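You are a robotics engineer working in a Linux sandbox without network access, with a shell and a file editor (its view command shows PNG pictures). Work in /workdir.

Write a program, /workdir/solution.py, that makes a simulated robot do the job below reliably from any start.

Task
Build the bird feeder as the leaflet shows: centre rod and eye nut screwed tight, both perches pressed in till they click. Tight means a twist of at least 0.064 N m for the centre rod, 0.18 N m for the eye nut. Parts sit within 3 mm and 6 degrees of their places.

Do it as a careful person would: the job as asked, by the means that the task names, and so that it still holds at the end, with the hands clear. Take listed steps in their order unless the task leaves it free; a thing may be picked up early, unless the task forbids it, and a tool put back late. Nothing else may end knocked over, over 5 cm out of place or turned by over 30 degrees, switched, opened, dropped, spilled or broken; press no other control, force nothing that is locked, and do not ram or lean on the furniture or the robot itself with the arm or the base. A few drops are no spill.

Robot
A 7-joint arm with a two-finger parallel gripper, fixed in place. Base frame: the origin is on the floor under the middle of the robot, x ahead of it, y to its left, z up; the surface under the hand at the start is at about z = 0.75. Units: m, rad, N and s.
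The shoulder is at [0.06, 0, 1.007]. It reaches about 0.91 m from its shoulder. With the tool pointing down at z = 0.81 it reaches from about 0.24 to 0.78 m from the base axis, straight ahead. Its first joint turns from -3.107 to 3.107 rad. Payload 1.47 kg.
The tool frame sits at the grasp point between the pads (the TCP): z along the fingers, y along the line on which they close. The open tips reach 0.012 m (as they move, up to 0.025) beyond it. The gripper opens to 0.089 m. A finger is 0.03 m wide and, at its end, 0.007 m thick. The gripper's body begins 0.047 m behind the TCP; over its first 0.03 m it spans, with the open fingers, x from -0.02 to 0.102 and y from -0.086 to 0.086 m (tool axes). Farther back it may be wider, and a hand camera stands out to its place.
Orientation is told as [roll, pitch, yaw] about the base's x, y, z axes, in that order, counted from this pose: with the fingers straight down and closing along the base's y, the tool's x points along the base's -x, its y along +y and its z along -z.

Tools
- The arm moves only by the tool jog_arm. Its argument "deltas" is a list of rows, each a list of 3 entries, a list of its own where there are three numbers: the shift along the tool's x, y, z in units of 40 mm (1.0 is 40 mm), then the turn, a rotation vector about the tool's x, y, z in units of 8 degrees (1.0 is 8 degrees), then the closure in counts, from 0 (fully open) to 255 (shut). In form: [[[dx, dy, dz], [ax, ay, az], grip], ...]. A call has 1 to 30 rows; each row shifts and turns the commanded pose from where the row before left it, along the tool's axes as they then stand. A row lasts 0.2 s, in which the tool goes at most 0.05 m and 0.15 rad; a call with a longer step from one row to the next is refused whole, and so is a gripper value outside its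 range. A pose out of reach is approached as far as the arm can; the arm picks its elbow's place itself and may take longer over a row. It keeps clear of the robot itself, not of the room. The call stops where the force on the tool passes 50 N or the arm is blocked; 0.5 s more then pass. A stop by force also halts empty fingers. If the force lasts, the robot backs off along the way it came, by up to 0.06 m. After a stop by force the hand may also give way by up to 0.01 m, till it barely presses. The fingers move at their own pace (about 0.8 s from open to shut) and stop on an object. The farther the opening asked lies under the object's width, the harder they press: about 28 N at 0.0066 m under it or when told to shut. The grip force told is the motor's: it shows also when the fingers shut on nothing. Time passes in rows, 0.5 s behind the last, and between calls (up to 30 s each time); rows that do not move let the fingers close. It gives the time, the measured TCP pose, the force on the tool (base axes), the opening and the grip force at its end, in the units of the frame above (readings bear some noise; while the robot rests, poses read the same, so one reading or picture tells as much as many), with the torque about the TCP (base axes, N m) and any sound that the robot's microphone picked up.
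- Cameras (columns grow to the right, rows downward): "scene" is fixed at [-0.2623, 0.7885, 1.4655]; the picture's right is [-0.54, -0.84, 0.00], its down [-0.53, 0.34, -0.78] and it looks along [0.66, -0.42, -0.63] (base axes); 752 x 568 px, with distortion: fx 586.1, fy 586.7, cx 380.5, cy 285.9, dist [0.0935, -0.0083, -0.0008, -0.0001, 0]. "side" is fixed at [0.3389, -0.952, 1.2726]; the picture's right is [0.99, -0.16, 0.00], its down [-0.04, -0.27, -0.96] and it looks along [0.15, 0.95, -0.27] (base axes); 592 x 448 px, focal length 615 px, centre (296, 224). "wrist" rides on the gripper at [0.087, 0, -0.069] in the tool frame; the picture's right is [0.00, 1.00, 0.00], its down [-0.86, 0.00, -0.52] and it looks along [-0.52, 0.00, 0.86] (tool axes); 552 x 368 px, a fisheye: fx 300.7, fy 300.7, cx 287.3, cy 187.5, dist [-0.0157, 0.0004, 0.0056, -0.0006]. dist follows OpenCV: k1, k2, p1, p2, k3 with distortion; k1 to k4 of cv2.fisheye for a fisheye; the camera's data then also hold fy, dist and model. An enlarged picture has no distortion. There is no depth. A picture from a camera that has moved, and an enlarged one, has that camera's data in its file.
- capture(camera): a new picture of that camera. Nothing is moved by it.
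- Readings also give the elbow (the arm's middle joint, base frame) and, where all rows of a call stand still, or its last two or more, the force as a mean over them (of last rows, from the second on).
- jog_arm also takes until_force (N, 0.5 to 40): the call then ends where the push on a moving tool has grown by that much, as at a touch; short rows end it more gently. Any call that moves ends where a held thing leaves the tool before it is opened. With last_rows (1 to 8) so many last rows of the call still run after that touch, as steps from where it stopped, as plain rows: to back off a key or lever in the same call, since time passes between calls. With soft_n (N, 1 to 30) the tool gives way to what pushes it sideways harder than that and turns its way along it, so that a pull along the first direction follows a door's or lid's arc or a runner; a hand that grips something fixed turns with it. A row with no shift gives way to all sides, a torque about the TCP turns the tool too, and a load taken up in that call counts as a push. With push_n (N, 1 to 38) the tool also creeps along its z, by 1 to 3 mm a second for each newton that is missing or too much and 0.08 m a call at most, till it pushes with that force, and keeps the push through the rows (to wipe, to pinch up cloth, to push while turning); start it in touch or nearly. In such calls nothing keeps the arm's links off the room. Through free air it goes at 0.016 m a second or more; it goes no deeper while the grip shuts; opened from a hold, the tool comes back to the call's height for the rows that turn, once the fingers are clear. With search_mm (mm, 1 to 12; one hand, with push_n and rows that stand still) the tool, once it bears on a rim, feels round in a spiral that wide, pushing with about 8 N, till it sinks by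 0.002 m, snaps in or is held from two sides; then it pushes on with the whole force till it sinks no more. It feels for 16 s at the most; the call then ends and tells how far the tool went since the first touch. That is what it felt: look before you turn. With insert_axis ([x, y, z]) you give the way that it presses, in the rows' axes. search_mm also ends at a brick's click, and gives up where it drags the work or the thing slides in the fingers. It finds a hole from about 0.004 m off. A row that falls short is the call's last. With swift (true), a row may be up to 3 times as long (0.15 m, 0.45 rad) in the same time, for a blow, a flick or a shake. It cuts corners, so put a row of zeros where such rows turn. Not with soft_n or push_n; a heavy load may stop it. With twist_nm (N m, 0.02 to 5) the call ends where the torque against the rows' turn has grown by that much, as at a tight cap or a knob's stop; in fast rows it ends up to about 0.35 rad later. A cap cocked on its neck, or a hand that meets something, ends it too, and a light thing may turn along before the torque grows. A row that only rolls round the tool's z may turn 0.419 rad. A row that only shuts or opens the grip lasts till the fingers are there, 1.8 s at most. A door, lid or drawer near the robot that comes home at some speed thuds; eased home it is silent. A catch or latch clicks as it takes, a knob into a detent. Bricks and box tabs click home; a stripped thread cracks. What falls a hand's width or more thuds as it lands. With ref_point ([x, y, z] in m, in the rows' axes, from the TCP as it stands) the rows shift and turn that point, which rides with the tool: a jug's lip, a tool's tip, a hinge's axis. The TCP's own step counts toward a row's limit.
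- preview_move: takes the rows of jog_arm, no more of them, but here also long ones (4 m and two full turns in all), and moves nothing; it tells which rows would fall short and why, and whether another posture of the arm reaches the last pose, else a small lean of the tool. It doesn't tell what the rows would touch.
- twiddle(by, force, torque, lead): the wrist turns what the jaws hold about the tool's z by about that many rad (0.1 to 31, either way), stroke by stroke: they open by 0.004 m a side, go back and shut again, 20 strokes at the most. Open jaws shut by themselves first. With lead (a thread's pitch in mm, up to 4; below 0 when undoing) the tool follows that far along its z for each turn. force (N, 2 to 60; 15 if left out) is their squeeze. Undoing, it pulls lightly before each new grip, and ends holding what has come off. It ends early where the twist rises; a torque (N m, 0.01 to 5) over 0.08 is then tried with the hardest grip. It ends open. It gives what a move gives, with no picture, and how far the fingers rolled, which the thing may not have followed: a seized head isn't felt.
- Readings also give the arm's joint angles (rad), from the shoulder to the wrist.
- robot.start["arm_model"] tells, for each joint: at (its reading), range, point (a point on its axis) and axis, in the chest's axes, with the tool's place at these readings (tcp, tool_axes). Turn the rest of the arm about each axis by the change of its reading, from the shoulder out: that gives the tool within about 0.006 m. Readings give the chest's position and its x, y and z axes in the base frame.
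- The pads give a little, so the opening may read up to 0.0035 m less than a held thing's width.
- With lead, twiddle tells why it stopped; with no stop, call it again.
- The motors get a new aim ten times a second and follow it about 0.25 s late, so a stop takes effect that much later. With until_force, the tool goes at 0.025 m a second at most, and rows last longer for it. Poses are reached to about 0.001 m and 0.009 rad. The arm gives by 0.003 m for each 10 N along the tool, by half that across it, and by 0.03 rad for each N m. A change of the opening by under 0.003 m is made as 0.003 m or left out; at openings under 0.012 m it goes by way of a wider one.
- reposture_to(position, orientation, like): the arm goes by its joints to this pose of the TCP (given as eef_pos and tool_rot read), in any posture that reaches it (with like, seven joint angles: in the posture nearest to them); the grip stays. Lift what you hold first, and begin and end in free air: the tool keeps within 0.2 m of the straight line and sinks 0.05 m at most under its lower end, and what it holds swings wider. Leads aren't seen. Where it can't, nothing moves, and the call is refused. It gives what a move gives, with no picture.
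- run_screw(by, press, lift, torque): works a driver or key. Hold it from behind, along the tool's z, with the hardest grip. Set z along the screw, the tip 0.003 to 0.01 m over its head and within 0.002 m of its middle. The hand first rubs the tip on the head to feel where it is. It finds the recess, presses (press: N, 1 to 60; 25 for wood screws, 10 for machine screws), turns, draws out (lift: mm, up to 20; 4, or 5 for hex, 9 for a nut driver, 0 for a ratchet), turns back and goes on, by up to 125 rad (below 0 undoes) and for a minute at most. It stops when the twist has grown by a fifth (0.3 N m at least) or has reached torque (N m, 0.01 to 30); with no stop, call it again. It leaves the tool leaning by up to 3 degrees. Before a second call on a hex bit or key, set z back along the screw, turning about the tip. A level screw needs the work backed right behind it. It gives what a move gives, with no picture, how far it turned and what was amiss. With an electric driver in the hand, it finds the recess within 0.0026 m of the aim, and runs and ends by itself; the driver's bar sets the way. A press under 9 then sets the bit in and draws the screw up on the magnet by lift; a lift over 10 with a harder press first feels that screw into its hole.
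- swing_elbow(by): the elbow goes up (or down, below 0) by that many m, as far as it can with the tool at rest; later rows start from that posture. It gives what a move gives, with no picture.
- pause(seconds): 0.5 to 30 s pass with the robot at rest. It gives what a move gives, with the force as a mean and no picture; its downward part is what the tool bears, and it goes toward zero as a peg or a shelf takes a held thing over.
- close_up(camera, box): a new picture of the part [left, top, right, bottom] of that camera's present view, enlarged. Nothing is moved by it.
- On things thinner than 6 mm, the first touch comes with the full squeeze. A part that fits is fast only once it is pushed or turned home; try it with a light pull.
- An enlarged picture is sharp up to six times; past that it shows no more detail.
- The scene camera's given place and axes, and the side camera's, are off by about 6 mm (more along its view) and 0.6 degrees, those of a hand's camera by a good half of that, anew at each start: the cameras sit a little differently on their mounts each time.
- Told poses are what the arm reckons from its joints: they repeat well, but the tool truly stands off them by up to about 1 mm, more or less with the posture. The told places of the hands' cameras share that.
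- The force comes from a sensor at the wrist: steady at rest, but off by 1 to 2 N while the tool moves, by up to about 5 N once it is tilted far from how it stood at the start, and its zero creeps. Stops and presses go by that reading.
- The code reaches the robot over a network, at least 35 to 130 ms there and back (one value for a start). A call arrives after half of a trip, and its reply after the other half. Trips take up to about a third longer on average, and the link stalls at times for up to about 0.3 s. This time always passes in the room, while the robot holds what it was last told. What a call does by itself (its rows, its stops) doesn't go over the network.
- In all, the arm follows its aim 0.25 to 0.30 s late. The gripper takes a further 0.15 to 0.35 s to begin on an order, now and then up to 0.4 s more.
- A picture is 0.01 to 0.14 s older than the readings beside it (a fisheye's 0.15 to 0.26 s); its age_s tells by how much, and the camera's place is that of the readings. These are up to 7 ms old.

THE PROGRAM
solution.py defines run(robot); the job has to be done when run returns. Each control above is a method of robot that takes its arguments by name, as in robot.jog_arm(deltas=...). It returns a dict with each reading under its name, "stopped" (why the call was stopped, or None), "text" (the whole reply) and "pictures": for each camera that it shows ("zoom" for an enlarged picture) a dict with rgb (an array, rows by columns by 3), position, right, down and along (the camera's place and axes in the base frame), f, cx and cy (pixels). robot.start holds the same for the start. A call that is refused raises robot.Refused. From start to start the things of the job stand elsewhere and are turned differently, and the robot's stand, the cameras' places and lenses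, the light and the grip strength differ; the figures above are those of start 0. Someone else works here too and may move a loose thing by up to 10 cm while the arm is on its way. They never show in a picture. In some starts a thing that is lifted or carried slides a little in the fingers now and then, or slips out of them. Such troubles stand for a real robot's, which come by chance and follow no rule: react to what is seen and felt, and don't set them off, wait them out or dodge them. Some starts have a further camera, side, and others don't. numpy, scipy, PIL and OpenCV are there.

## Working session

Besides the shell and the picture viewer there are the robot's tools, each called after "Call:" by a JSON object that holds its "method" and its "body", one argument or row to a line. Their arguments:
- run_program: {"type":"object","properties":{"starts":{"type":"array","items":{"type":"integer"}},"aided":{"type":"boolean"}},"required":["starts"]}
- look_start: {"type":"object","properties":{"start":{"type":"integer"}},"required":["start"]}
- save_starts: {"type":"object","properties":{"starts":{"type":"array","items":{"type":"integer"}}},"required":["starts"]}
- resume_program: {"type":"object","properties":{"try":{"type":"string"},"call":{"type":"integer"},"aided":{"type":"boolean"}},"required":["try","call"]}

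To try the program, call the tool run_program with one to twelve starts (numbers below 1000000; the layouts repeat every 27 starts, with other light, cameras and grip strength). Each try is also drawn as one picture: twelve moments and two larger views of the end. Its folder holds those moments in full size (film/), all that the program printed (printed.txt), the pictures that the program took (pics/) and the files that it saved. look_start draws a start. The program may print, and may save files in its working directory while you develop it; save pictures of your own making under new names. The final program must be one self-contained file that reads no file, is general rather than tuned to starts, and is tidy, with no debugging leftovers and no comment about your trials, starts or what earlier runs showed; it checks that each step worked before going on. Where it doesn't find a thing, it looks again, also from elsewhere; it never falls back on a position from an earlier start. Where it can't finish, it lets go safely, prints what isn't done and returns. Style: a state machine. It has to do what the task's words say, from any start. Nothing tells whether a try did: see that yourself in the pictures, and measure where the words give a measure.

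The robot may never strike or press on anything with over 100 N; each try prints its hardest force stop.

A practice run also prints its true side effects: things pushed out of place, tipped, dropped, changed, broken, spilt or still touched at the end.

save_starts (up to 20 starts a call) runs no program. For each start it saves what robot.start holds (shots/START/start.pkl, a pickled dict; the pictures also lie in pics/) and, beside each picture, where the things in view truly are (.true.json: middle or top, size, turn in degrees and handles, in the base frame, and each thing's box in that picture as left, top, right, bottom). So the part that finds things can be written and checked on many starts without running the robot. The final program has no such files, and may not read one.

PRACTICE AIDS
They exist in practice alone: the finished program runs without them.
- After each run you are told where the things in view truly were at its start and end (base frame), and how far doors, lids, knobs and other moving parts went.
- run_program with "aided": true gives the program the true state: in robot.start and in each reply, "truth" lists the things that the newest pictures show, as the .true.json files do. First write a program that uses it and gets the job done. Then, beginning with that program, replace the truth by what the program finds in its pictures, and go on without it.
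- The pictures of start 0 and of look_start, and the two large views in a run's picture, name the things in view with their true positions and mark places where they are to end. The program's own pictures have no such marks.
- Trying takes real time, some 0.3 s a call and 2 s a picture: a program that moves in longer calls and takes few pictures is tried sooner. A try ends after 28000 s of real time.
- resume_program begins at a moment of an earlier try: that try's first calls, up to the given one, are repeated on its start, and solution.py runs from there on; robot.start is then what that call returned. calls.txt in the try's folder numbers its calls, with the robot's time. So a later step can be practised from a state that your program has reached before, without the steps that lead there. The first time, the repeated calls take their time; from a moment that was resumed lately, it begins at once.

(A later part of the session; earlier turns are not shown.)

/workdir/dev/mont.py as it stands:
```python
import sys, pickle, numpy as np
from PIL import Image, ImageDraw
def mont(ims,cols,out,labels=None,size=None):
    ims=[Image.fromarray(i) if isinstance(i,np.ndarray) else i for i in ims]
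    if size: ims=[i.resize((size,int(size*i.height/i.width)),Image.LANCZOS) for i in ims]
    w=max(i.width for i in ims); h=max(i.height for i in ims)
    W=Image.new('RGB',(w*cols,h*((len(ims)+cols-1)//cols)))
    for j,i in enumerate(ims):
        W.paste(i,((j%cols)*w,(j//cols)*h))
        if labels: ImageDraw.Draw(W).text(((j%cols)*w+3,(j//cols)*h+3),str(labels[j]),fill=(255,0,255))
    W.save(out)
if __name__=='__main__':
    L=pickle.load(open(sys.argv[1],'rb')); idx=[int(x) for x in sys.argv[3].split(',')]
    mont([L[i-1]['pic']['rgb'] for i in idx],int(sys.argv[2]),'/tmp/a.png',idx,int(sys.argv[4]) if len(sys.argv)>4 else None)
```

```bash
cd /workdir/runs/034_start2719 && grep -n "second pane" trace.txt | head -5; awk '/second pane/{f=1} f{print} /first trough/{if(f) exit}' trace.txt | cut -c1-260 | head -170
```

```text
134:    [324] t=539 locate second pane
137:    [332] t=551 take second pane
141:    [340] t=566 lift second pane
143:    [345] t=569 carry second pane
144:    [348] t=576 line_up second pane
    [324] t=539 locate second pane
    seen at 0.74 0.81 [-0.23 -0.26  3.68 -0.87  0.14  0.02]
    moved [ 0.06 -0.16  0.11  0.01  0.   -0.05] 
    [332] t=551 take second pane
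    plan 0.70 True False 3 [28  0 40] [ 0.  0. -1.] 0.00 [ 0. -0.  1.] [ 0. -0.  1.]
    hover 0.94 [-0.27  0.85  0.    0.05 -0.09  0.02]
    gap 2.70 [-0.33 -0.75  0.8 ] [ 0.18  0.29 -0.92  0.43 -0.02  0.08] None
    [340] t=566 lift second pane
    in hand 0.90 0.90 260.41 [ 0.    0.   -0.42] [-0.79 -0.    0.67  0.    0.2   0.  ] 
    [345] t=569 carry second pane
    [348] t=576 line_up second pane
    floor 0.94 341.00 [ 0.2   0.15 -0.16  0.   -0.01  0.02]
    in hand 0.70 0.90 243.93 [ 0.19  0.19 -0.16] [-1.04  0.    1.62  0.    3.54  0.  ] 
    [353] t=577 measure second pane
    in hand 0.87 0.89 307.68 [ 0.02  0.02 -0.44] [-0.94  0.    1.56 -0.    3.44 -0.  ] 
    [358] t=582 carry second pane
    [361] t=588 line_up second pane
    floor 0.95 315.00 [-0.24  0.16  0.07  0.01 -0.02  0.02]
    in hand 0.70 0.89 245.93 [ 0.19  0.19 -0.19] [-0.84  0.    1.76  0.    3.55  0.  ] 
    [366] t=590 measure second pane
    in hand 0.88 0.88 306.68 [-0.   -0.   -0.47] [-0.96 -0.    1.29 -0.    3.46  0.  ] 
    [371] t=595 carry second pane
    [374] t=601 line_up second pane
    floor 0.96 315.00 [-0.06 -0.06 -0.14  0.   -0.01 -0.  ]
    in hand 0.71 0.89 244.92 [ 0.18  0.18 -0.17] [-0.79  0.    1.48  0.    3.46  0.  ] 
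    [379] t=603 slide_in second pane
    down 3.75 [ 0.66  0.8   3.75  0.06 -0.05 -0.33] [ 0.6 -2.2  2.5] 2.70 stopped in row 15: t
    [389] t=616 release second pane
    [391] t=619 check second pane
    floor 0.97 207.14 [ 0.6   0.06  0.03  0.01  0.01 -0.02]
    check 3 0.92 236.00 [-0.   -0.6   0.83  0.07 -1.71 -0.19] 
    walls 118.48
    SETBACK it does not sit in its place
    [399] t=635 recover second pane
    [401] t=638 locate second pane
    seen at 0.94 0.95 [ 0.02 -0.11 -0.12 -0.08 -0.04  0.03]
    moved [ 0.03  0.61 -2.05 -0.17 -0.05 -0.04] 
    [407] t=650 take second pane
    plan 0.89 True False 3 [28  0 40] [ 0.  0. -1.] 0.00 [-0.03  0.    1.  ] [ 0. -0.  1.]
    hover 0.95 [ 0.43  0.58  0.08  0.12 -0.12  0.02]
    gap 2.70 [-0.45 -0.63  0.85] [ 0.4   0.05  0.05 -0.39 -0.04 -0.07] None
    [414] t=661 lift second pane
    in hand 0.92 0.93 105.97 [ 0.   -0.05 -0.38] [-1.01 -0.   -0.1   0.    0.03  0.  ] 
    [419] t=664 carry second pane
    [422] t=674 line_up second pane
    floor 0.95 314.00 [-0.46 -0.04  0.01  0.01 -0.01  0.01]
    in hand 0.90 0.90 242.93 [-0.   -0.   -0.37] [-0.92  0.   -0.55 -0.    0.    0.  ] 
    [427] t=675 slide_in second pane
    down -0.48 [-0.34  0.09 -0.48 -0.12  0.22 -0.33] [-0.4 -1.3  2.4] 2.70 
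    [437] t=688 release second pane
    [439] t=691 check second pane
    floor 0.97 209.26 [ 0.03  0.12  0.03  0.    0.01 -0.04]
    check 3 0.82 244.00 [-0.   -1.99 -1.51  0.69  5.89 -0.29] 
    check 4 0.85 374.00 [ 0.   -2.05 -1.66  0.39  5.77 -0.34] 
    check 5 0.84 530.00 [-0.   -0.01 -4.47 -0.18  5.36 -0.48] 
    check 6 0.81 640.00 [-0.   -0.26 -4.13  0.06  5.45 -0.44] 
    walls 118.74
    SETBACK it does not sit in its place
    [460] t=735 recover second pane
    [462] t=739 locate second pane
    seen at 0.95 0.96 [-0.1   0.01 -0.04  0.02  0.2  -0.06]
    moved [-0.11 -0.27  0.06  0.03  0.21  0.  ] 
    [468] t=747 take second pane
    plan 1.42 True False 3 [28  0 50] [-0.21  0.   -0.98] 0.00 [-0.1  0.   1. ] [ 0. -0.  1.]
    hover 0.92 [ 1.17 -0.71  0.06  0.04 -0.02  0.16]
    gap 2.70 [-0.49 -0.65  0.47] [ 0.37  0.1   0.38 -0.13  0.26  0.08] None
    [475] t=759 lift second pane
    in hand 0.92 0.92 150.93 [-0.   -0.   -0.33] [-0.29 -0.    1.27  0.    0.01  0.  ] 
    [480] t=762 carry second pane
    [482] t=765 line_up second pane
    floor 0.92 338.60 [ 0.05 -0.23 -0.06 -0.01  0.01  0.02]
    in hand 0.91 0.91 252.79 [ 0.    0.   -0.36] [ 0.5  -0.    0.26  0.   -0.2   0.  ] 
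    [487] t=766 slide_in second pane
    down 4.21 [ 0.73 -0.74  4.21 -0.17 -0.39  0.46] [-0.3 -1.   0. ] 2.70 stopped in row 15: t
    [497] t=780 release second pane
    [500] t=784 check second pane
    floor 0.96 208.09 [ 0.05  0.23  0.08  0.01  0.   -0.01]
    check 3 0.43 247.00 [ 0.   -1.76 -3.06 -0.01  0.26  0.4 ] 
    check 4 0.38 380.00 [ 0.   -1.72 -3.1   0.02  0.12  0.32] 
    check 5 0.48 528.00 [-0.   -0.03 -3.83 -2.22  0.47  2.28] 
    check 6 0.44 626.00 [-0.    0.19 -4.09 -1.91 -2.34 -0.27] 
    walls 111.69
    SETBACK it does not sit in its place
    [522] t=820 recover second pane
    [524] t=824 locate second pane
    seen at 0.56 0.92 [ 3.16 -3.07 -1.61  0.07 -5.56  0.61]
    moved [ 3.16 -2.95 -1.54  0.12 -5.56  0.59] 
    [530] t=832 take second pane
    plan 1.55 True False 3 [28  0 50] [-0.21  0.   -0.98] 0.00 [-0.14  0.03  0.99] [ 0. -0.  1.]
    hover 0.94 [-0.3   1.23 -0.05  0.24 -0.25  0.13]
    gap 3.20 [-0.33 -0.56  0.49] [ 0.13 -0.39  1.01  0.35 -0.21  0.03] None
    [537] t=846 lift second pane
    in hand 0.90 0.91 163.96 [-0.01 -0.01 -0.31] [-0.98  0.    0.96  0.    1.1  -0.  ] 
    [542] t=849 carry second pane
    [546] t=860 line_up second pane
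    floor 0.90 349.56 [-0.23 -0.28 -0.1  -0.    0.01  0.01]
    in hand 0.76 0.90 252.88 [ 0.14  0.14 -0.2 ] [-1.12 -0.    1.48  0.   -2.15  0.  ] 
    [551] t=862 measure second pane
    in hand 0.89 0.89 322.33 [-0.  -0.  -0.4] [-0.92 -0.    1.4   0.   -2.32  0.  ] 
    [556] t=866 carry second pane
    [559] t=871 line_up second pane
    floor 0.93 310.53 [ 0.12  0.05  0.07  0.01  0.01 -0.  ]
    in hand 0.74 0.89 249.73 [ 0.15  0.15 -0.18] [-1.05 -0.    1.52 -0.   -2.19  0.  ] 
    [564] t=872 measure second pane
    in hand 0.90 0.89 328.33 [-0.   -0.   -0.42] [-1.01 -0.    0.95  0.   -2.31  0.  ] 
    [569] t=877 carry second pane
    [572] t=882 line_up second pane
    floor 0.92 310.54 [-0.    0.15  0.01  0.    0.01 -0.  ]
    in hand 0.74 0.89 251.87 [ 0.14  0.14 -0.19] [-1.1  -0.    1.62 -0.   -2.3   0.  ] 
    [577] t=884 slide_in second pane
    down 1.32 [-0.8  -0.22  1.32 -0.35 -0.07 -0.19] [-0.4 -0.4  1.2] 2.70 stopped in row 15: t
    [587] t=897 release second pane
    [589] t=900 check second pane
    floor 0.97 207.17 [ 0.18 -0.05 -0.08 -0.01 -0.    0.01]
    check 3 0.44 237.00 [-0.   -0.52 -3.96  0.01 -0.5   0.43] 
    check 4 0.40 372.00 [-0.   -1.17 -3.22  0.07  0.04  0.66] 
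    check 5 0.56 532.00 [-0.   -0.91 -1.95 -0.18 -1.6   1.17] 
    walls 118.63
    SETBACK it does not sit in its place
    [605] t=928 recover second pane
    [607] t=931 locate second pane
    seen at 0.69 0.92 [ 2.52 -0.18 -2.45  0.19 -5.61  0.71]
    moved [ 2.52  0.08 -2.73  0.18 -5.62 -1.12] 
    [615] t=945 take second pane
    plan 1.48 True False 3 [28  0 50] [-0.21  0.   -0.98] 0.00 [-0.13 -0.    0.99] [ 0. -0.  1.]
    hover 0.73 [ 0.   -0.45  0.01  0.17 -0.17  0.1 ]
    gap 2.70 [-0.08 -0.4   0.65] [ 0.13  0.    0.14 -0.01 -0.17 -0.11] None
    [622] t=960 lift second pane
    in hand 0.96 0.96 143.96 [-0.    0.   -0.29] [-0.92  0.    1.07  0.    0.44  0.  ] 
    [627] t=962 carry second pane
    [631] t=974 line_up second pane
    floor 0.92 313.61 [-0.01  0.11  0.03  0.    0.01  0.02]
    in hand 0.89 0.89 248.24 [-0.   -0.   -0.35] [-0.8  -0.    0.41 -0.   -0.2   0.  ] 
    [636] t=975 slide_in second pane
    down -0.01 [-1.09  0.44 -0.01  0.04  0.17  0.11] [-1.4 -0.2  3.6] 2.70 
    [646] t=988 release second pane
    [648] t=992 check second pane
    floor 0.97 208.09 [-0.04 -0.22 -0.01 -0.    0.   -0.03]
    check 3 0.92 236.00 [-0.   -0.43  0.57  0.12  0.39  0.28] 
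    [654] t=996 choose second pane
    [654] t=996 locate first trough board
```

```bash
cd /workdir/dev && cat sh.py | head -30; ls /workdir/runs/034_start2719 | grep show | sed -n '1,200p' | tr '\n' ' '; python3 sh.py 034_start2719 389 660 420 5
```

```text
"""sh.py run first last [size] [cols] -> /tmp/a.png montage of show_ pictures"""
import sys,glob
from PIL import Image
from mont import mont
fs=[f for r in sys.argv[1].split(',') for f in sorted(glob.glob(f'/workdir/runs/{r}/show_*.jpg')) if int(sys.argv[2])<=int(f.split('show_')[1][:4])<=int(sys.argv[3])]
size=int(sys.argv[4]) if len(sys.argv)>4 else 400
mont([Image.open(f) for f in fs],int(sys.argv[5]) if len(sys.argv)>5 else 4,'/tmp/a.png',[f.split('show_')[1][:4] for f in fs],size); print(len(fs))
show_0053_001.jpg show_0053_002.jpg show_0058_003.jpg show_0144_004.jpg show_0144_005.jpg show_0144_006.jpg show_0155_007.jpg show_0155_008.jpg show_0160_009.jpg show_0194_010.jpg show_0194_011.jpg show_0194_012.jpg show_0203_013.jpg show_0203_014.jpg show_0207_015.jpg show_0237_016.jpg show_0237_017.jpg show_0237_018.jpg show_0245_019.jpg show_0245_020.jpg show_0249_021.jpg show_0277_022.jpg show_0277_023.jpg show_0277_024.jpg show_0284_025.jpg show_0284_026.jpg show_0290_027.jpg show_0324_028.jpg show_0324_029.jpg show_0324_030.jpg show_0332_031.jpg show_0332_032.jpg show_0338_033.jpg show_0353_034.jpg show_0353_035.jpg show_0353_036.jpg show_0366_037.jpg show_0366_038.jpg show_0366_039.jpg show_0379_040.jpg show_0379_041.jpg show_0379_042.jpg show_0399_043.jpg show_0399_044.jpg show_0399_045.jpg show_0407_046.jpg show_0407_047.jpg show_0412_048.jpg show_0468_049.jpg show_0468_050.jpg show_0473_051.jpg show_0530_052.jpg show_0530_053.jpg show_0535_054.jpg show_0551_055.jpg show_0551_056.jpg show_0551_057.jpg show_0564_058.jpg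 show_0564_059.jpg show_0564_060.jpg show_0577_061.jpg show_0577_062.jpg show_0577_063.jpg show_0605_064.jpg show_0605_065.jpg show_0605_066.jpg show_0605_067.jpg show_0605_068.jpg show_0615_069.jpg show_0615_070.jpg show_0620_071.jpg show_0654_072.jpg show_0654_073.jpg show_0654_074.jpg show_0665_075.jpg show_0665_076.jpg show_0670_077.jpg show_0677_078.jpg show_0677_079.jpg show_0677_080.jpg show_0699_081.jpg show_0699_082.jpg show_0699_083.jpg show_0721_084.jpg show_0721_085.jpg show_0721_086.jpg show_0730_087.jpg show_0730_088.jpg show_0735_089.jpg show_0742_090.jpg show_0742_091.jpg show_0742_092.jpg show_0751_093.jpg show_0751_094.jpg show_0756_095.jpg show_0785_096.jpg show_0785_097.jpg show_0785_098.jpg show_0793_099.jpg show_0793_100.jpg show_0798_101.jpg show_0828_102.jpg show_0828_103.jpg show_0828_104.jpg show_0836_105.jpg show_0836_106.jpg show_0841_107.jpg show_0870_108.jpg show_0870_109.jpg show_0870_110.jpg show_0878_111.jpg show_0878_112.jpg show_0883_113.jpg show_0914_114.jpg show_0914_115.jpg show_0914_116.jpg show_0920_117.jpg show_0920_118.jpg show_0925_119.jpg show_0958_120.jpg show_0958_121.jpg show_0958_122.jpg show_0970_123.jpg show_0970_124.jpg show_0976_125.jpg show_1001_126.jpg show_1001_127.jpg show_1001_128.jpg show_1008_129.jpg show_1008_130.jpg show_1013_131.jpg show_1038_132.jpg show_1038_133.jpg show_1045_134.jpg show_1072_135.jpg show_1072_136.jpg show_1079_137.jpg show_1086_138.jpg show_1086_139.jpg show_1086_140.jpg show_1106_141.jpg show_1106_142.jpg show_1110_143.jpg show_1117_144.jpg show_1117_145.jpg show_1117_146.jpg show_1245_147.jpg show_1245_148.jpg show_1245_149.jpg 32
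```

View /tmp/a.png

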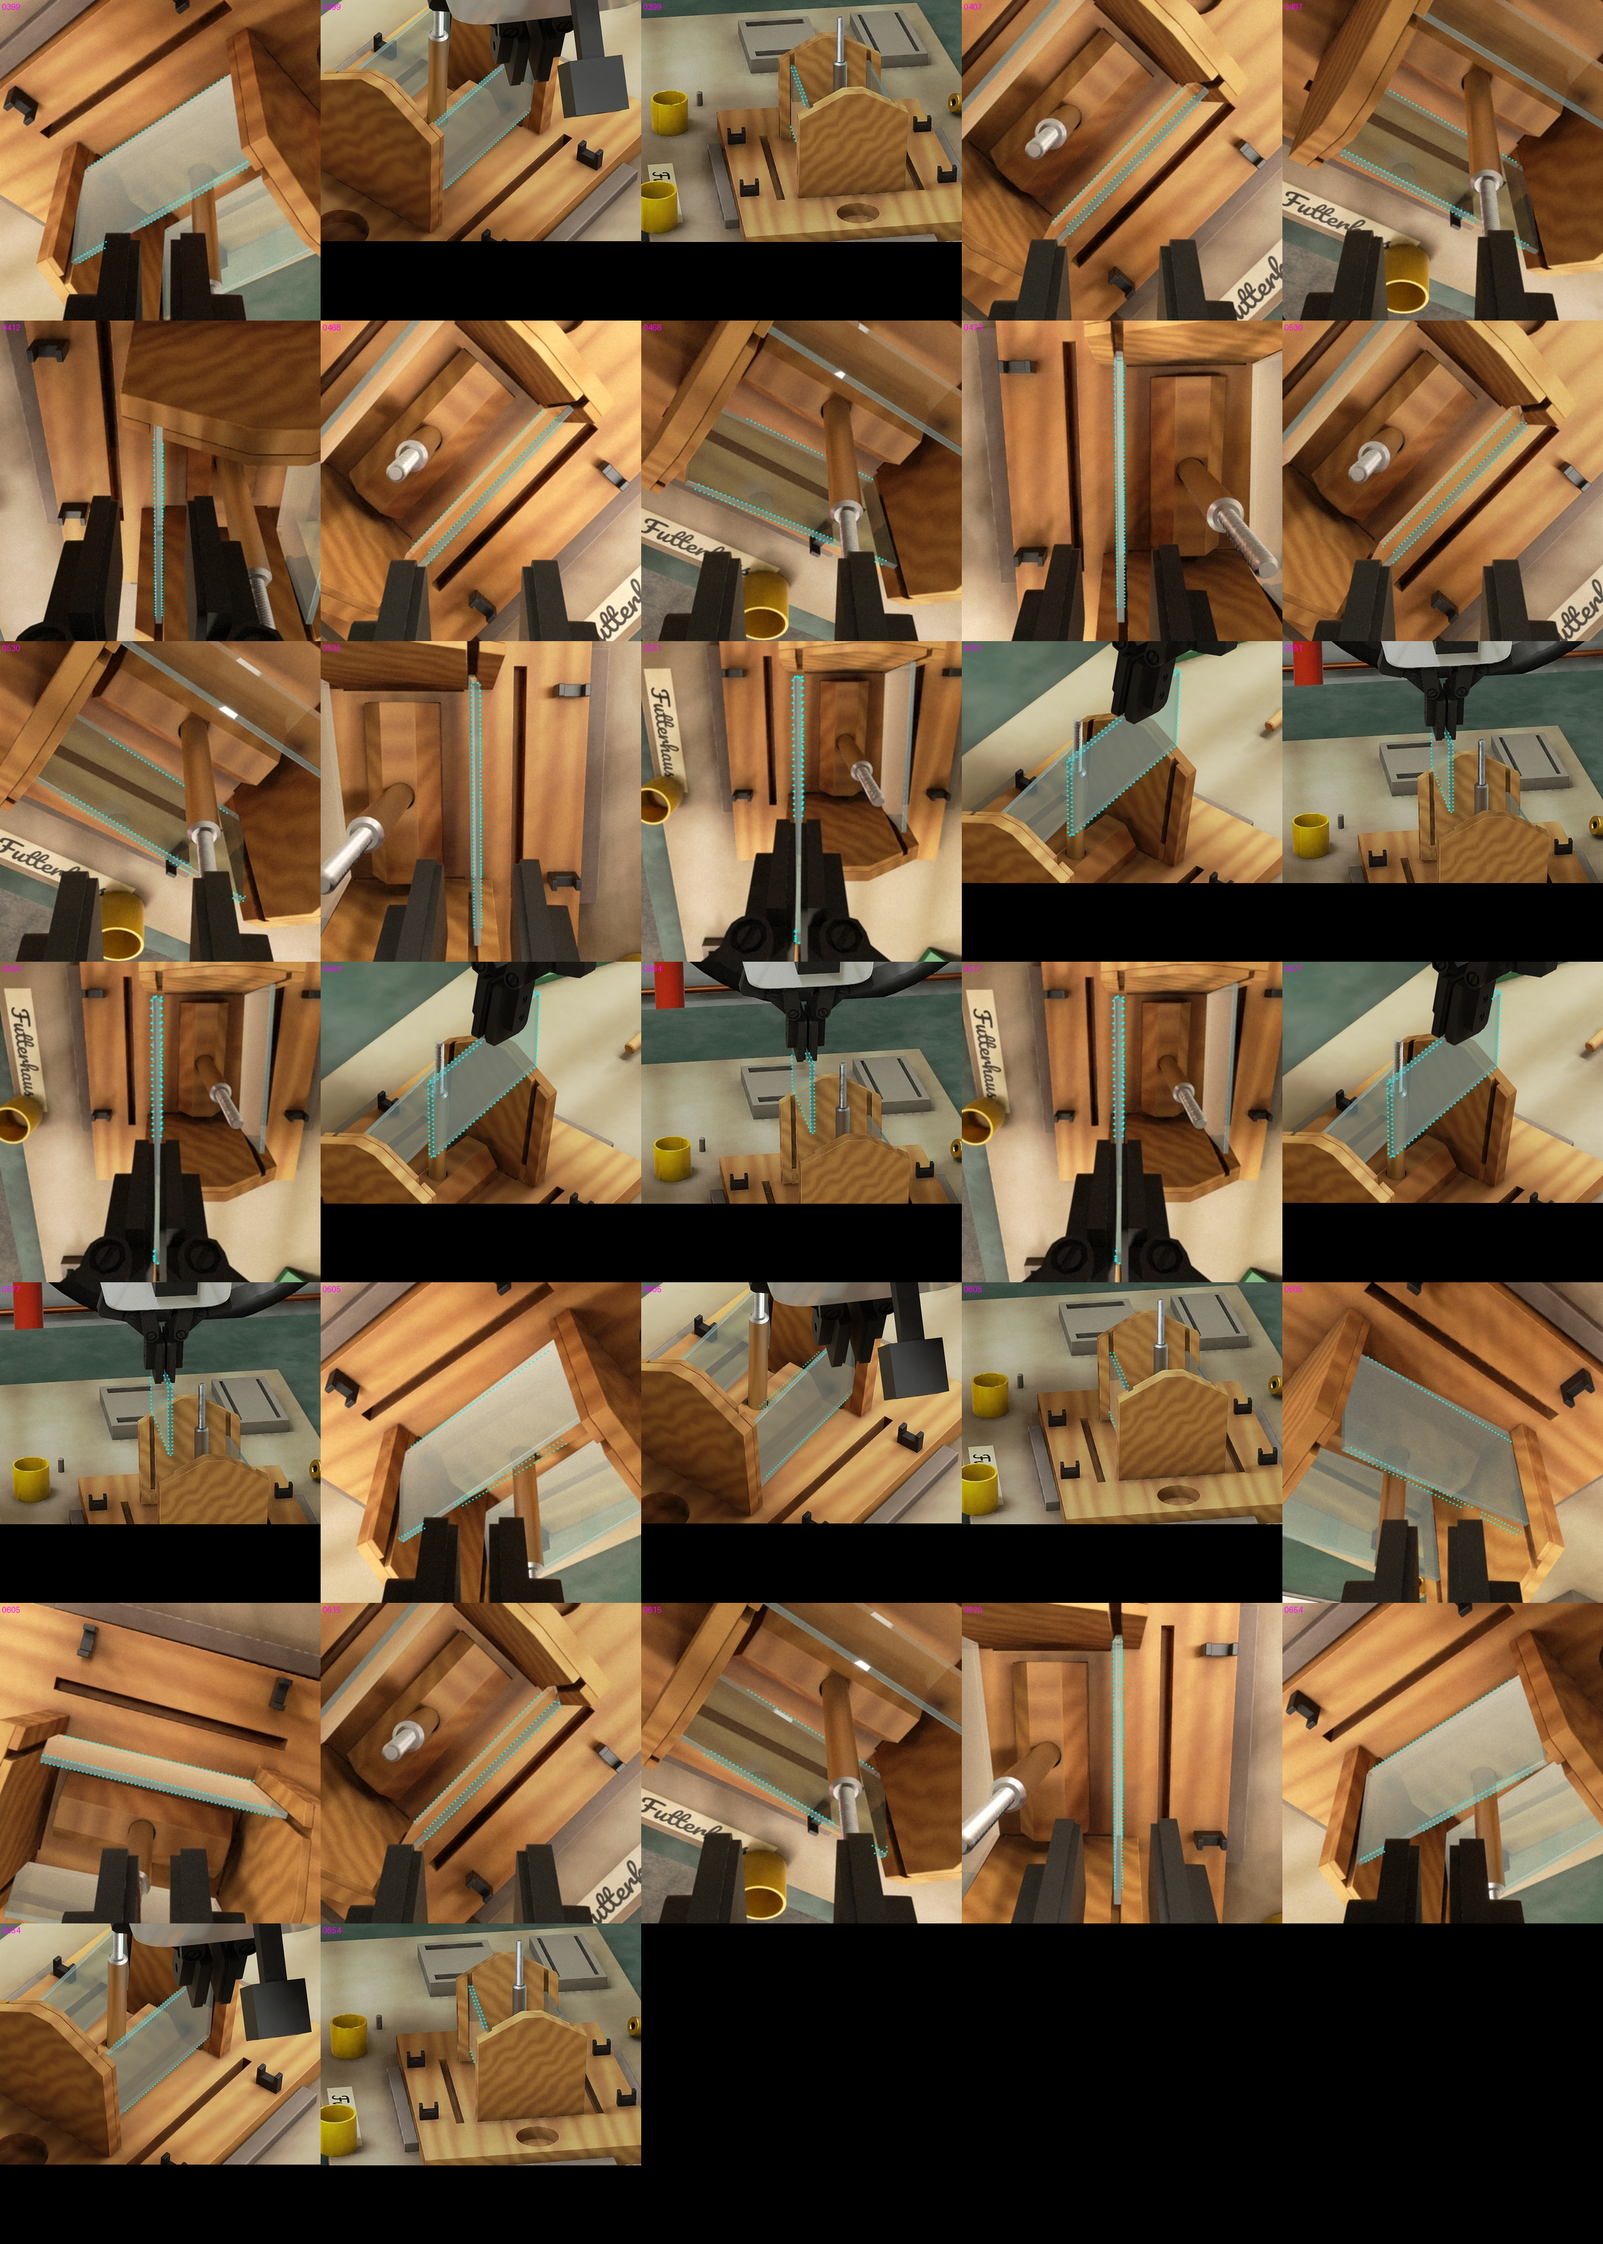

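```bash
cd /workdir/dev && python3 - <<'E'
from PIL import Image
from mont import mont
r='/workdir/runs/034_start2719/'
fs=['show_0654_072.jpg','show_0654_073.jpg','show_0654_074.jpg','show_0290_027.jpg','show_0324_028.jpg','show_0324_029.jpg']
mont([Image.open(r+f) for f in fs],3,'/tmp/a.png',fs,640)
E
grep -n "walls" /workdir/runs/0[23]*/trace.txt | awk '{print $NF}' | sort -n | uniq -c | awk '{printf "%s ", $2}' | fold -w 200 | tail -8
```

```text
111.69 111.73 111.76 111.79 111.89 111.90 111.93 111.94 111.96 112.02 112.03 112.05 112.07 112.12 112.14 112.15 112.17 112.19 112.21 112.22 112.23 112.24 112.25 112.26 112.28 112.29 112.30 112.32 112.
33 112.34 112.35 112.36 112.39 112.40 112.41 112.42 112.44 112.46 112.47 112.49 112.51 112.52 112.54 112.55 112.59 112.60 112.61 112.62 112.68 112.75 112.77 112.79 112.83 112.84 112.85 112.89 112.96 1
13.13 113.16 113.18 113.20 113.22 113.31 113.65 113.88 113.96 114.28 114.45 114.63 115.06 115.10 115.44 115.48 115.58 115.67 115.68 116.30 117.47 118.27 118.44 118.48 118.52 118.63 118.74 118.88 121.3
8 
```

View /tmp/a.png

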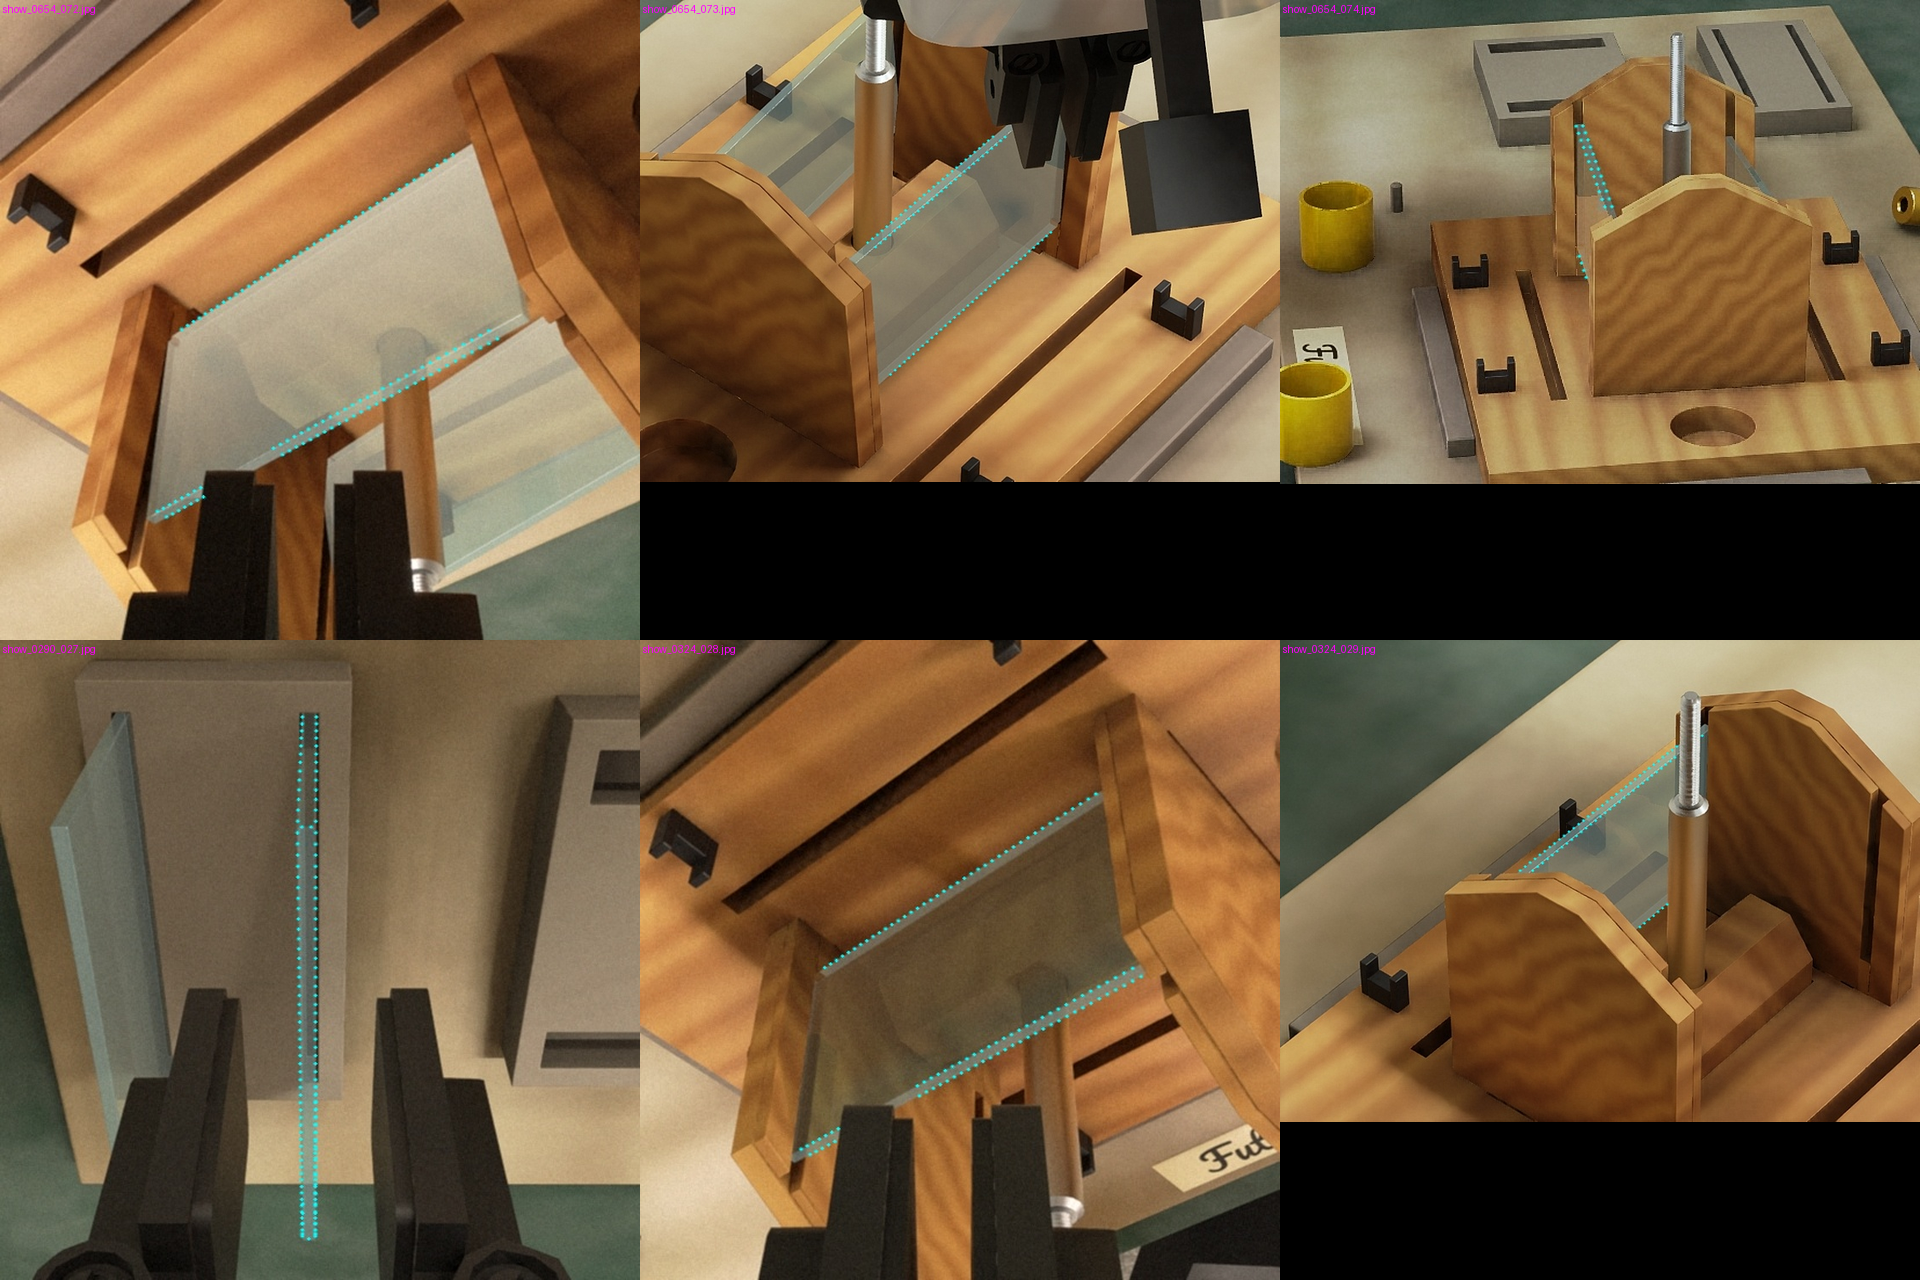

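```bash
cd /workdir/runs && for f in $(grep -l "walls" 0*/trace.txt); do v=$(grep "walls" $f | awk '{printf "%s ", $NF}'); m=$(echo $v | tr ' ' '\n' | sort -n | tail -1); if python3 -c "import sys; sys.exit(0 if float('$m')>114.2 else 1)"; then echo "$f: $v"; fi; done; grep -h "walls" 0*/trace.txt | wc -l; ls | wc -l
```

```text
025_start15/trace.txt: 118.44 112.32 112.34 
026_start15/trace.txt: 118.27 112.84 112.41 
026_start25/trace.txt: 114.45 112.26 
027_start25/trace.txt: 115.44 112.34 
029_start1084/trace.txt: 112.30 115.06 
029_start1090/trace.txt: 114.63 112.60 
030_start1081/trace.txt: 114.28 112.59 
032_start2709/trace.txt: 118.52 112.46 113.20 
032_start2715/trace.txt: 111.73 118.88 117.47 116.30 
033_start2722/trace.txt: 112.42 115.67 
034_start2713/trace.txt: 121.38 112.47 112.15 
034_start2717/trace.txt: 112.05 115.48 
034_start2718/trace.txt: 115.10 115.68 
034_start2719/trace.txt: 111.76 118.48 118.74 111.69 118.63 
034_start2722/trace.txt: 112.61 115.58 
111
76
```

```bash
cd /workdir/dev && cat data.py; grep -n "lastck\|views_of" t4*.py | head; awk '/second pane/{f=1} f{print}' /workdir/runs/032_start2715/trace.txt | grep -v "floor\|carry\|line_up\|release" | head -70 | cut -c1-160
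```

```text
from core import *
def views_of(run, b, calls):
    pm=picmap(run); out=[]
    for c in calls:
        p=pic(pm[c]); told=frame(np.array(p['position'])*1000,p['down'],p['along'])
        fingers=Shape(); fingers.solids=hand_shape(89).solids[:12]
        out.append(View(p,b.eyes.correction,[(fingers,told@inverse(b.eyes.mount))]))
    return out
def lastck(run,call,st='*'):
    fs=[f for f in sorted(glob.glob(f'/workdir/runs/{run}/ck_*_{st}.bin')) if int(os.path.basename(f)[3:7])<=call]
    return load(open(fs[-1],'rb').read())[0]
DROPS=[('024_start15',[74],[87,90],(285,427,768)),('024_start21',[75],[101,186],(336,336,853)),('024_start16',[313],[319,331,336],(323,489,777)),('024_start25',[233],[227,230],(206,605,813))]
t40.py:2:b=lastck('033_start2722',861,'take'); part=b.part; bench=b.bench; pl=b.planner
t40.py:9:b=lastck('033_start2711',599,'take'); part=b.part; bench=b.bench; pl=b.planner;B=inverse(bench.board)
t41.py:17:            try: views=views_of(run,b,calls)
t45.py:19:            views=views_of(run,b,calls)
t46.py:16:            for v in views_of(run,b,calls):
t47.py:4:call=int(fs[0].split('[')[1].split(']')[0]); b=lastck(run,call,'take'); part=b.part; part.fumbled=[]; part.visited=[]; bench=b.bench
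    [304] t=489 locate second pane
    seen at 0.69 0.89 [-0.45  1.42 -7.58  2.62  0.96 -0.15]
    moved [ 0.23 -0.08 -7.63  2.62  0.95 -0.21] 
    [313] t=502 take second pane
    plan 0.70 True False 3 [28  0 40] [ 0.  0. -1.] 0.00 [ 0.02 -0.04  1.  ] [0. 0. 1.]
    hover 0.84 [ 2.6   0.29  0.09 -0.04  0.06  0.12]
    gap 2.90 [0.53 1.   0.33] [-0.61  0.05  0.5   0.34  0.07 -0.06] None
    [320] t=512 lift second pane
    in hand 0.54 0.65 306.86 [ 0.09 -0.1  -0.14] [ 2.56  0.   -8.02 -0.   -0.92  0.  ] 
    in hand 0.60 0.88 282.94 [ 0.25  0.01 -0.1 ] [ 1.55  0.   -6.32 -0.   -1.27  0.  ] 
    [334] t=524 measure second pane
    in hand 0.53 0.85 342.48 [ 0.3  -0.08 -0.19] [ 0.76  0.   -6.88  0.   -1.11  0.  ] 
    in hand 0.90 0.90 270.95 [ 0.01  0.01 -0.37] [-0.28  0.    1.74 -0.    2.92  0.  ] 
    [348] t=539 slide_in second pane
    down 3.04 [-0.7  -0.43  3.03 -0.33 -0.06 -0.21] [0.1 1.3 0.5] 2.90 stopped in row 15: t
    [360] t=555 check second pane
    check 3 0.90 250.00 [ 0.    0.72 -0.56 -0.29  2.73 -0.56] 
    walls 118.88
    SETBACK it does not sit in its place
    [366] t=560 recover second pane
    [368] t=563 locate second pane
    seen at 0.96 0.96 [ 0.07  0.08  0.02  0.1  -0.14  0.04]
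    moved [ 0.08 -0.34 -0.13  0.17 -0.15  0.02] 
    [376] t=578 take second pane
    plan 1.00 True False 3 [28  0 40] [ 0.  0. -1.] 0.00 [-0.05 -0.    1.  ] [0. 0. 1.]
    hover 0.83 [-0.1  -0.17  0.03 -0.07  0.08 -0.09]
    gap 2.90 [0.17 1.   0.27] [-0.58 -0.33  0.62  0.05 -0.4  -0.07] None
    [384] t=594 lift second pane
    in hand 0.93 0.93 118.00 [-0.01 -0.01 -0.53] [-1.23  0.   -0.4  -0.   -0.27  0.  ] 
    in hand 0.90 0.90 274.95 [ 0.    0.   -0.38] [-0.29  0.   -0.68 -0.   -0.12  0.  ] 
    [397] t=607 slide_in second pane
    down -0.80 [ 0.11  0.14 -0.8   0.04 -0.23  0.09] [0.  0.9 1.4] 2.90 
    [409] t=624 check second pane
    check 3 0.92 249.00 [-0.    0.86 -0.35  0.03 -0.18  0.  ] 
    walls 117.47
    SETBACK it does not sit in its place
    [415] t=628 recover second pane
    [417] t=631 locate second pane
    seen at 0.95 0.96 [ 0.22 -0.03  0.   -0.01 -0.43  0.12]
    moved [ 0.24 -0.31 -0.76 -0.03 -0.45 -0.14] 
    [425] t=646 take second pane
    plan 0.87 True False 3 [28  0 40] [ 0.  0. -1.] 0.00 [-0.01  0.    1.  ] [0. 0. 1.]
    hover 0.93 [ 0.27  0.32  0.08  0.27 -0.27  0.03]
    gap 2.90 [0.44 0.74 0.05] [-1.14  0.21  0.19  0.16  0.08 -0.13] None
    [432] t=656 lift second pane
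    in hand 0.91 0.91 162.00 [ 0.    0.   -0.36] [-1.15  0.   -0.25 -0.    0.16  0.  ] 
    in hand 0.90 0.91 275.94 [ 0.    0.   -0.34] [-1.47  0.   -0.32 -0.   -0.13  0.  ] 
    [444] t=664 slide_in second pane
    down -0.61 [-0.09  0.68 -0.61  0.03 -0.32  0.25] [-0.7  0.6  3.1] 2.90 
    [456] t=680 check second pane
    check 3 0.94 249.00 [ 0.    1.18 -0.62 -0.03 -0.27  0.14] 
    walls 116.30
    [463] t=685 choose second pane
    [463] t=685 locate first trough board
    seen at 0.81 0.80 [ 0.02 -0.01 -0.03  0.   -0.01  0.01]
    moved [ 0.17  1.17 -0.46  0.    0.   -0.01] 
    [471] t=704 take first trough board
    plan 2.09 True False 6 [70.    0.   15.47] [-0.34  0.   -0.94] 0.00 [0. 0. 1.] [0. 0. 1.]
    hover 0.97 [-0.25 -0.31 -0.21 -0.01 -0.01 -0.01]
    gap 5.90 [0.42 0.84 0.56] [ 0.07 -0.57  0.23 -0.02 -0.15  0.15] None
    [478] t=717 lift first trough board
    in hand 0.86 0.86 280.00 [-0.   -0.   -0.28] [-0.67 -0.    1.12 -0.   -0.51 -0.  ] 
    in hand 0.88 0.89 180.00 [ 0.01 -0.22 -0.25] [ 2.4  -0.   -2.28 -0.    0.02  0.  ] 
    [492] t=729 tilt_in first trough board
    stage 7.43 [  3.32  -2.37   7.76 -12.06  -2.24  -0.05] [0.6 0.6 0.5] 5.90 
    stage 7.03 [ -1.49   0.87   7.35 -12.06  -2.24  -0.05] [0.5 0.7 0.4] 5.90 
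    stage 3.49 [-0.6   0.54  3.49 -0.08 -0.05  0.  ] [0.6 0.6 0.1] 5.90 
    down -0.05 [-0.59  0.18 -0.05  0.03 -0.16  0.16] [-0.7  2.8  1.4] 5.90 
    [499] t=740 check first trough board
    check 3 0.78 200.00 [ 0.09  0.42 -0.54  0.01 -0.02  0.05] 
```

```bash
cd /workdir/runs && for r in 025_start15 026_start15 032_start2709 034_start2713 034_start2718 034_start2717 034_start2722 033_start2722 029_start1084 027_start25; do echo "== $r"; grep -B9 "walls 1\(1[5-9]\|2\)" $r/trace.txt | grep "in hand\|down\|check [0-9]\|walls" | cut -c1-140; done; grep -h "in hand" 03[234]*/trace.txt | wc -l
```

```text
== 025_start15
    in hand 0.86 0.86 309.87 [ 0.    0.   -0.32] [ 0.22 -0.    1.23 -0.    2.33 -0.  ] TRUE [-1.4  0.2 -2.8] tilt 2/0
    down 2.04 [-0.06 -0.14  2.04 -0.29 -0.01  0.05] [0.5 0.2 0.6] 2.80 stopped in row 15: t
    check 3 0.93 194.00 [-0.   -0.45 -0.52 -0.25  1.91  0.01] TRUE [-1.4 -0.  -1. ] tilt 2/0
    walls 118.44
== 026_start15
    in hand 0.79 0.86 308.87 [ 0.06  0.06 -0.28] [-0.8  -0.    0.83 -0.    3.05  0.  ] TRUE [-1.2 -0.7 -2.2] tilt 3/0
    down 1.90 [-0.25  0.25  1.9   0.35 -0.31 -0.21] [0.3 0.4 0.1] 2.80 stopped in row 15: t
    check 3 0.94 194.00 [-0.   -0.34 -0.64 -0.    1.94 -0.32] TRUE [-1.5 -0.1 -1. ] tilt 2/0
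    walls 118.27
== 032_start2709
    down 0.61 [-0.25 -0.22  0.6  -0.03 -0.19 -0.21] [ 0.7 -1.3  2.7] 2.70 
    check 2 0.96 127.00 [ 0.   -0.96 -4.03 -0.04  5.47 -0.03] 
    check 3 0.97 256.00 [ 0.   -0.78 -3.8  -0.05  5.17  0.16] 
    check 4 0.93 416.00 [ 0.   -1.37 -4.74  0.11  5.46 -0.08] 
    check 5 0.82 521.00 [ 0.01 -0.78 -3.78 -0.09  5.63 -0.12] 
    walls 118.52
== 034_start2713
    in hand 0.89 0.89 285.77 [ 0.   -0.   -0.46] [ 0.36  0.   -0.46  0.    0.07 -0.  ] 
    down -0.04 [ 0.78 -0.68 -0.04 -0.06  0.02  0.38] [-0.4  0.   0.5] 2.80 stopped in row 15: t
    check 3 0.94 244.00 [-0.   -0.66  0.22 -0.22 -0.26  0.68] 
    walls 121.38
== 034_start2718
    in hand 0.74 0.74 278.85 [ 0.   -0.02 -0.18] [-0.97  0.   -0.61  0.    0.04  0.  ] 
    down 0.12 [-0.03  0.67  0.12  0.08 -0.06 -0.03] [-0.9 -0.7  3.3] 2.80 
    check 3 0.89 207.00 [ 0.    0.19  0.69  0.02  0.15 -0.44] 
    walls 115.10
    in hand 0.82 0.82 279.91 [-0.   -0.18 -0.21] [-0.93  0.   -0.36  0.   -0.01  0.  ] 
    down -0.28 [-0.35  0.42 -0.28  0.19  0.43 -0.04] [ 0.  -1.2  1.9] 2.80 
    check 3 0.85 251.00 [-0.   -0.19  0.23  0.07  0.17 -0.4 ] 
    walls 115.68
== 034_start2717
    in hand 0.88 0.88 230.72 [ 0.   -0.24 -0.24] [-1.43  0.   -1.16  0.    0.12  0.  ] 
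    down -0.44 [-0.15 -0.2  -0.44  0.1   0.36  0.07] [-0.1 -1.2  3.6] 2.80 
    check 3 0.92 268.00 [-0.    0.1   0.19  0.04  1.3  -0.12] 
    walls 115.48
== 034_start2722
    in hand 0.70 0.70 239.78 [ 0.   -0.12 -0.19] [-0.14 -0.    0.22 -0.    0.04 -0.  ] 
    down 0.08 [ 0.19  0.93  0.08  0.22 -0.07  0.42] [-0.7 -0.4  0.7] 2.70 stopped in row 15: t
    check 3 0.89 228.00 [-0.    0.82 -0.28 -0.21 -0.48  0.23] 
    walls 115.58
== 033_start2722
    in hand 0.75 0.75 216.79 [ 0.   -0.14 -0.17] [ 0.5  -0.   -0.3  -0.   -0.05 -0.  ] 
    down -0.16 [ 0.08  0.76 -0.16  0.28  0.11  0.18] [-0.5 -0.4  0.7] 2.70 stopped in row 15: t
    check 3 0.89 228.00 [-0.    1.02 -0.32 -0.19 -0.12  0.12] 
    walls 115.67
== 029_start1084
    in hand 0.90 0.90 188.45 [ 0.    0.   -0.33] [-0.23 -0.   -0.17  0.   -0.29 -0.  ] 
    down 0.27 [-0.25  0.02  0.27  0.26  0.14 -0.08] [ 0.6 -0.9  3.3] 2.90 
    check 2 0.94 182.00 [ 0.    0.54  0.06  0.02  0.82 -0.13] 
    walls 115.06
== 027_start25
    in hand 0.52 0.74 237.00 [ 0.17 -0.03 -0.04] [ 1.76  0.   -4.24 -0.   -5.94  0.  ] TRUE [-0.4  0.3  6.2] tilt 6/0
    down -1.16 [ 0.02 -0.26 -1.16 -0.05 -0.24 -0.07] [-0.2  0.2 -0.4] 2.80 
    check 3 0.78 206.00 [ 0.    0.07  0.87 -3.3  -1.58  0.07] TRUE [ 0.5  0.7 -1.1] tilt 1/0
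    walls 115.44
924
```

```bash
cd /workdir/dev && cat core.py | head -60; cat mk.py | head -120
```

```text
import glob,os
_d=os.path.dirname(os.path.abspath(__file__))
for _f in sorted(glob.glob(_d+'/src/*.py')):
    exec(compile(open(_f).read(),_f,'exec'))
exec(open(_d+'/harness.py').read())
def trace(*a): print('   ',*a)
def show(*a): pass
def ck(run,call,st='*'): return load(open(sorted(glob.glob(f'/workdir/runs/{run}/ck_{call:04d}_{st}.bin'))[0],'rb').read())[0]
import pickle,json,time,sys
from mont import mont
np.set_printoptions(suppress=True,linewidth=160,precision=2)
def draw(view,items,others=(),k=1,im=None,col=(0,255,255)):
    im=cv2.resize(view.rgb,None,fx=k,fy=k,interpolation=cv2.INTER_CUBIC) if im is None else im
    for sh,T in items:
        pr=Probes(sh,T,view,others,2)
        for u in pr.pixels: cv2.circle(im,tuple(int(round(((a+0.5)*k-0.5)*8)) for a in u),7,col,-1,cv2.LINE_AA,3)
    return im
def truth(i):
    T={}
    for f in glob.glob(f'/workdir/shots/{i%27}/pics/*.true.json'):
        for x in json.load(open(f))['things']: T[(x['name'],tuple(x['centre']))]=x
    return list(T.values())
def trueboard(i):
    t=truth(i); rod=[x for x in t if 'rod' in x['name']][0]; pe=[x for x in t if 'perch' in x['name']][0]
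    B=turn(Z*rad(pe['yaw'])); B[:3,3]=np.array(rod['centre'])*1000-B[:3,:3]@[-175,-105,0]; B[2,3]=762; return B
def startof(i): return pickle.load(open(f'/workdir/shots/{i}/start.pkl','rb'))
def deg6(d): return (np.array(d)*[1,1,1,57.3,57.3,57.3]).round(2)
def pfit(fn,p,obs,psig=2.0,its=4,tsig=(3,3,3,.025,.025,.025)):
    """obs: list of (views, pose)"""
    from scipy.optimize import least_squares
    p=np.array(p,float); Ts=[o[1] for o in obs]; n=len(p)
    for it in range(its):
        data=[]; sh=fn(p); shs=[fn(p+0.01*e) for e in np.eye(n)]
        for k,(o,T) in enumerate(zip(obs,Ts)):
          for v in o[0]:
            pr=Probes(sh,T,v,(),14); of,w=pr.nearest([6,4,2,2,2,2,2,2][it]); eye=apply(inverse(T),v.eye); lines=sh.outline(eye)
            d=lines[:,1]-lines[:,0]; t=np.clip(((pr.points[:,None]-lines[:,0])*d).sum(2)/((d*d).sum(1)+1e-12),0,1)
            idx=np.linalg.norm(lines[:,0]+t[...,None]*d-pr.points[:,None],axis=2).argmin(1); t=t[np.arange(len(idx)),idx][:,None]
            pts=lambda L_:L_[idx,0]*(1-t)+L_[idx,1]*t
            Jp=np.array([((v.project(apply(T,pts(s.outline(eye))))-pr.pixels)*pr.across).sum(1)/0.01 for s in shs]).T
            data.append((k,of,w,pr.slopes,Jp))
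        def res(x):
            return np.concatenate([np.sqrt(w)*(o-J@x[n+6*k:n+6+6*k]-Jp@x[:n]) for (k,o,w,J,Jp) in data]+[x[:n]/psig,x[n:]/np.tile(tsig,len(obs))])
        x=least_squares(res,np.zeros(n+6*len(obs)),loss='cauchy',f_scale=[2,1.5,.7,.7,.7,.7,.7,.7][it]).x
        p=p+x[:n]; Ts=[T@motion(x[n+6*k:n+6+6*k]) for k,T in enumerate(Ts)]
    print(fn.__name__,p.round(2),np.median(abs(res(x))).round(2))
    return p,Ts
def picmap(run):
    """dev call number -> picture file (pictures that the program asked for)"""
    d=sorted(glob.glob(f'/workdir/runs/{run}*'))[0]
    calls=[int(l.split()[0]) for l in open(d+'/replies.txt') if l.split()[1] in ('close_up','capture')]
    fs=sorted((f for f in glob.glob(d+'/pics/*.png') if not os.path.basename(f).startswith('000')),key=lambda f:int(os.path.basename(f).split('_')[0]))
    assert len(fs)==len(calls),(len(fs),len(calls))
    return dict(zip(calls,fs))
def pic(f):
    p=json.load(open(f[:-4]+'.json')); p['rgb']=cv2.imread(f)[...,::-1].copy(); return p
Plan.__new__.__defaults__=(None,)
#!/usr/bin/env python
"""mk.py [--resume run:call[:state]] [--stop expr] [--start state] [extra.py ...] -> dev solution.py"""
import argparse,glob,base64,py_compile
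ap=argparse.ArgumentParser(); ap.add_argument('--resume'); ap.add_argument('--stop',default=''); ap.add_argument('--start',default=''); ap.add_argument('extra',nargs='*'); a=ap.parse_args()
s=''.join(open(f).read() for f in sorted(glob.glob('/workdir/dev/src/*.py')))+open('/workdir/dev/harness.py').read()+''.join(open(f).read() for f in a.extra)
r=''
if a.resume:
    run,call,*st=a.resume.split(':'); f=sorted(glob.glob(f'/workdir/runs/{run}/ck_{int(call):04d}_{st[0] if st else "*"}.bin')); print(f); r=base64.b64encode(open(f[0],'rb').read()).decode()
open('/workdir/solution.py','w').write(s+f'\nSTOP={a.stop!r}\nSTART={a.start!r}\nRESUME={r!r}\n'); py_compile.compile('/workdir/solution.py',doraise=True)
```

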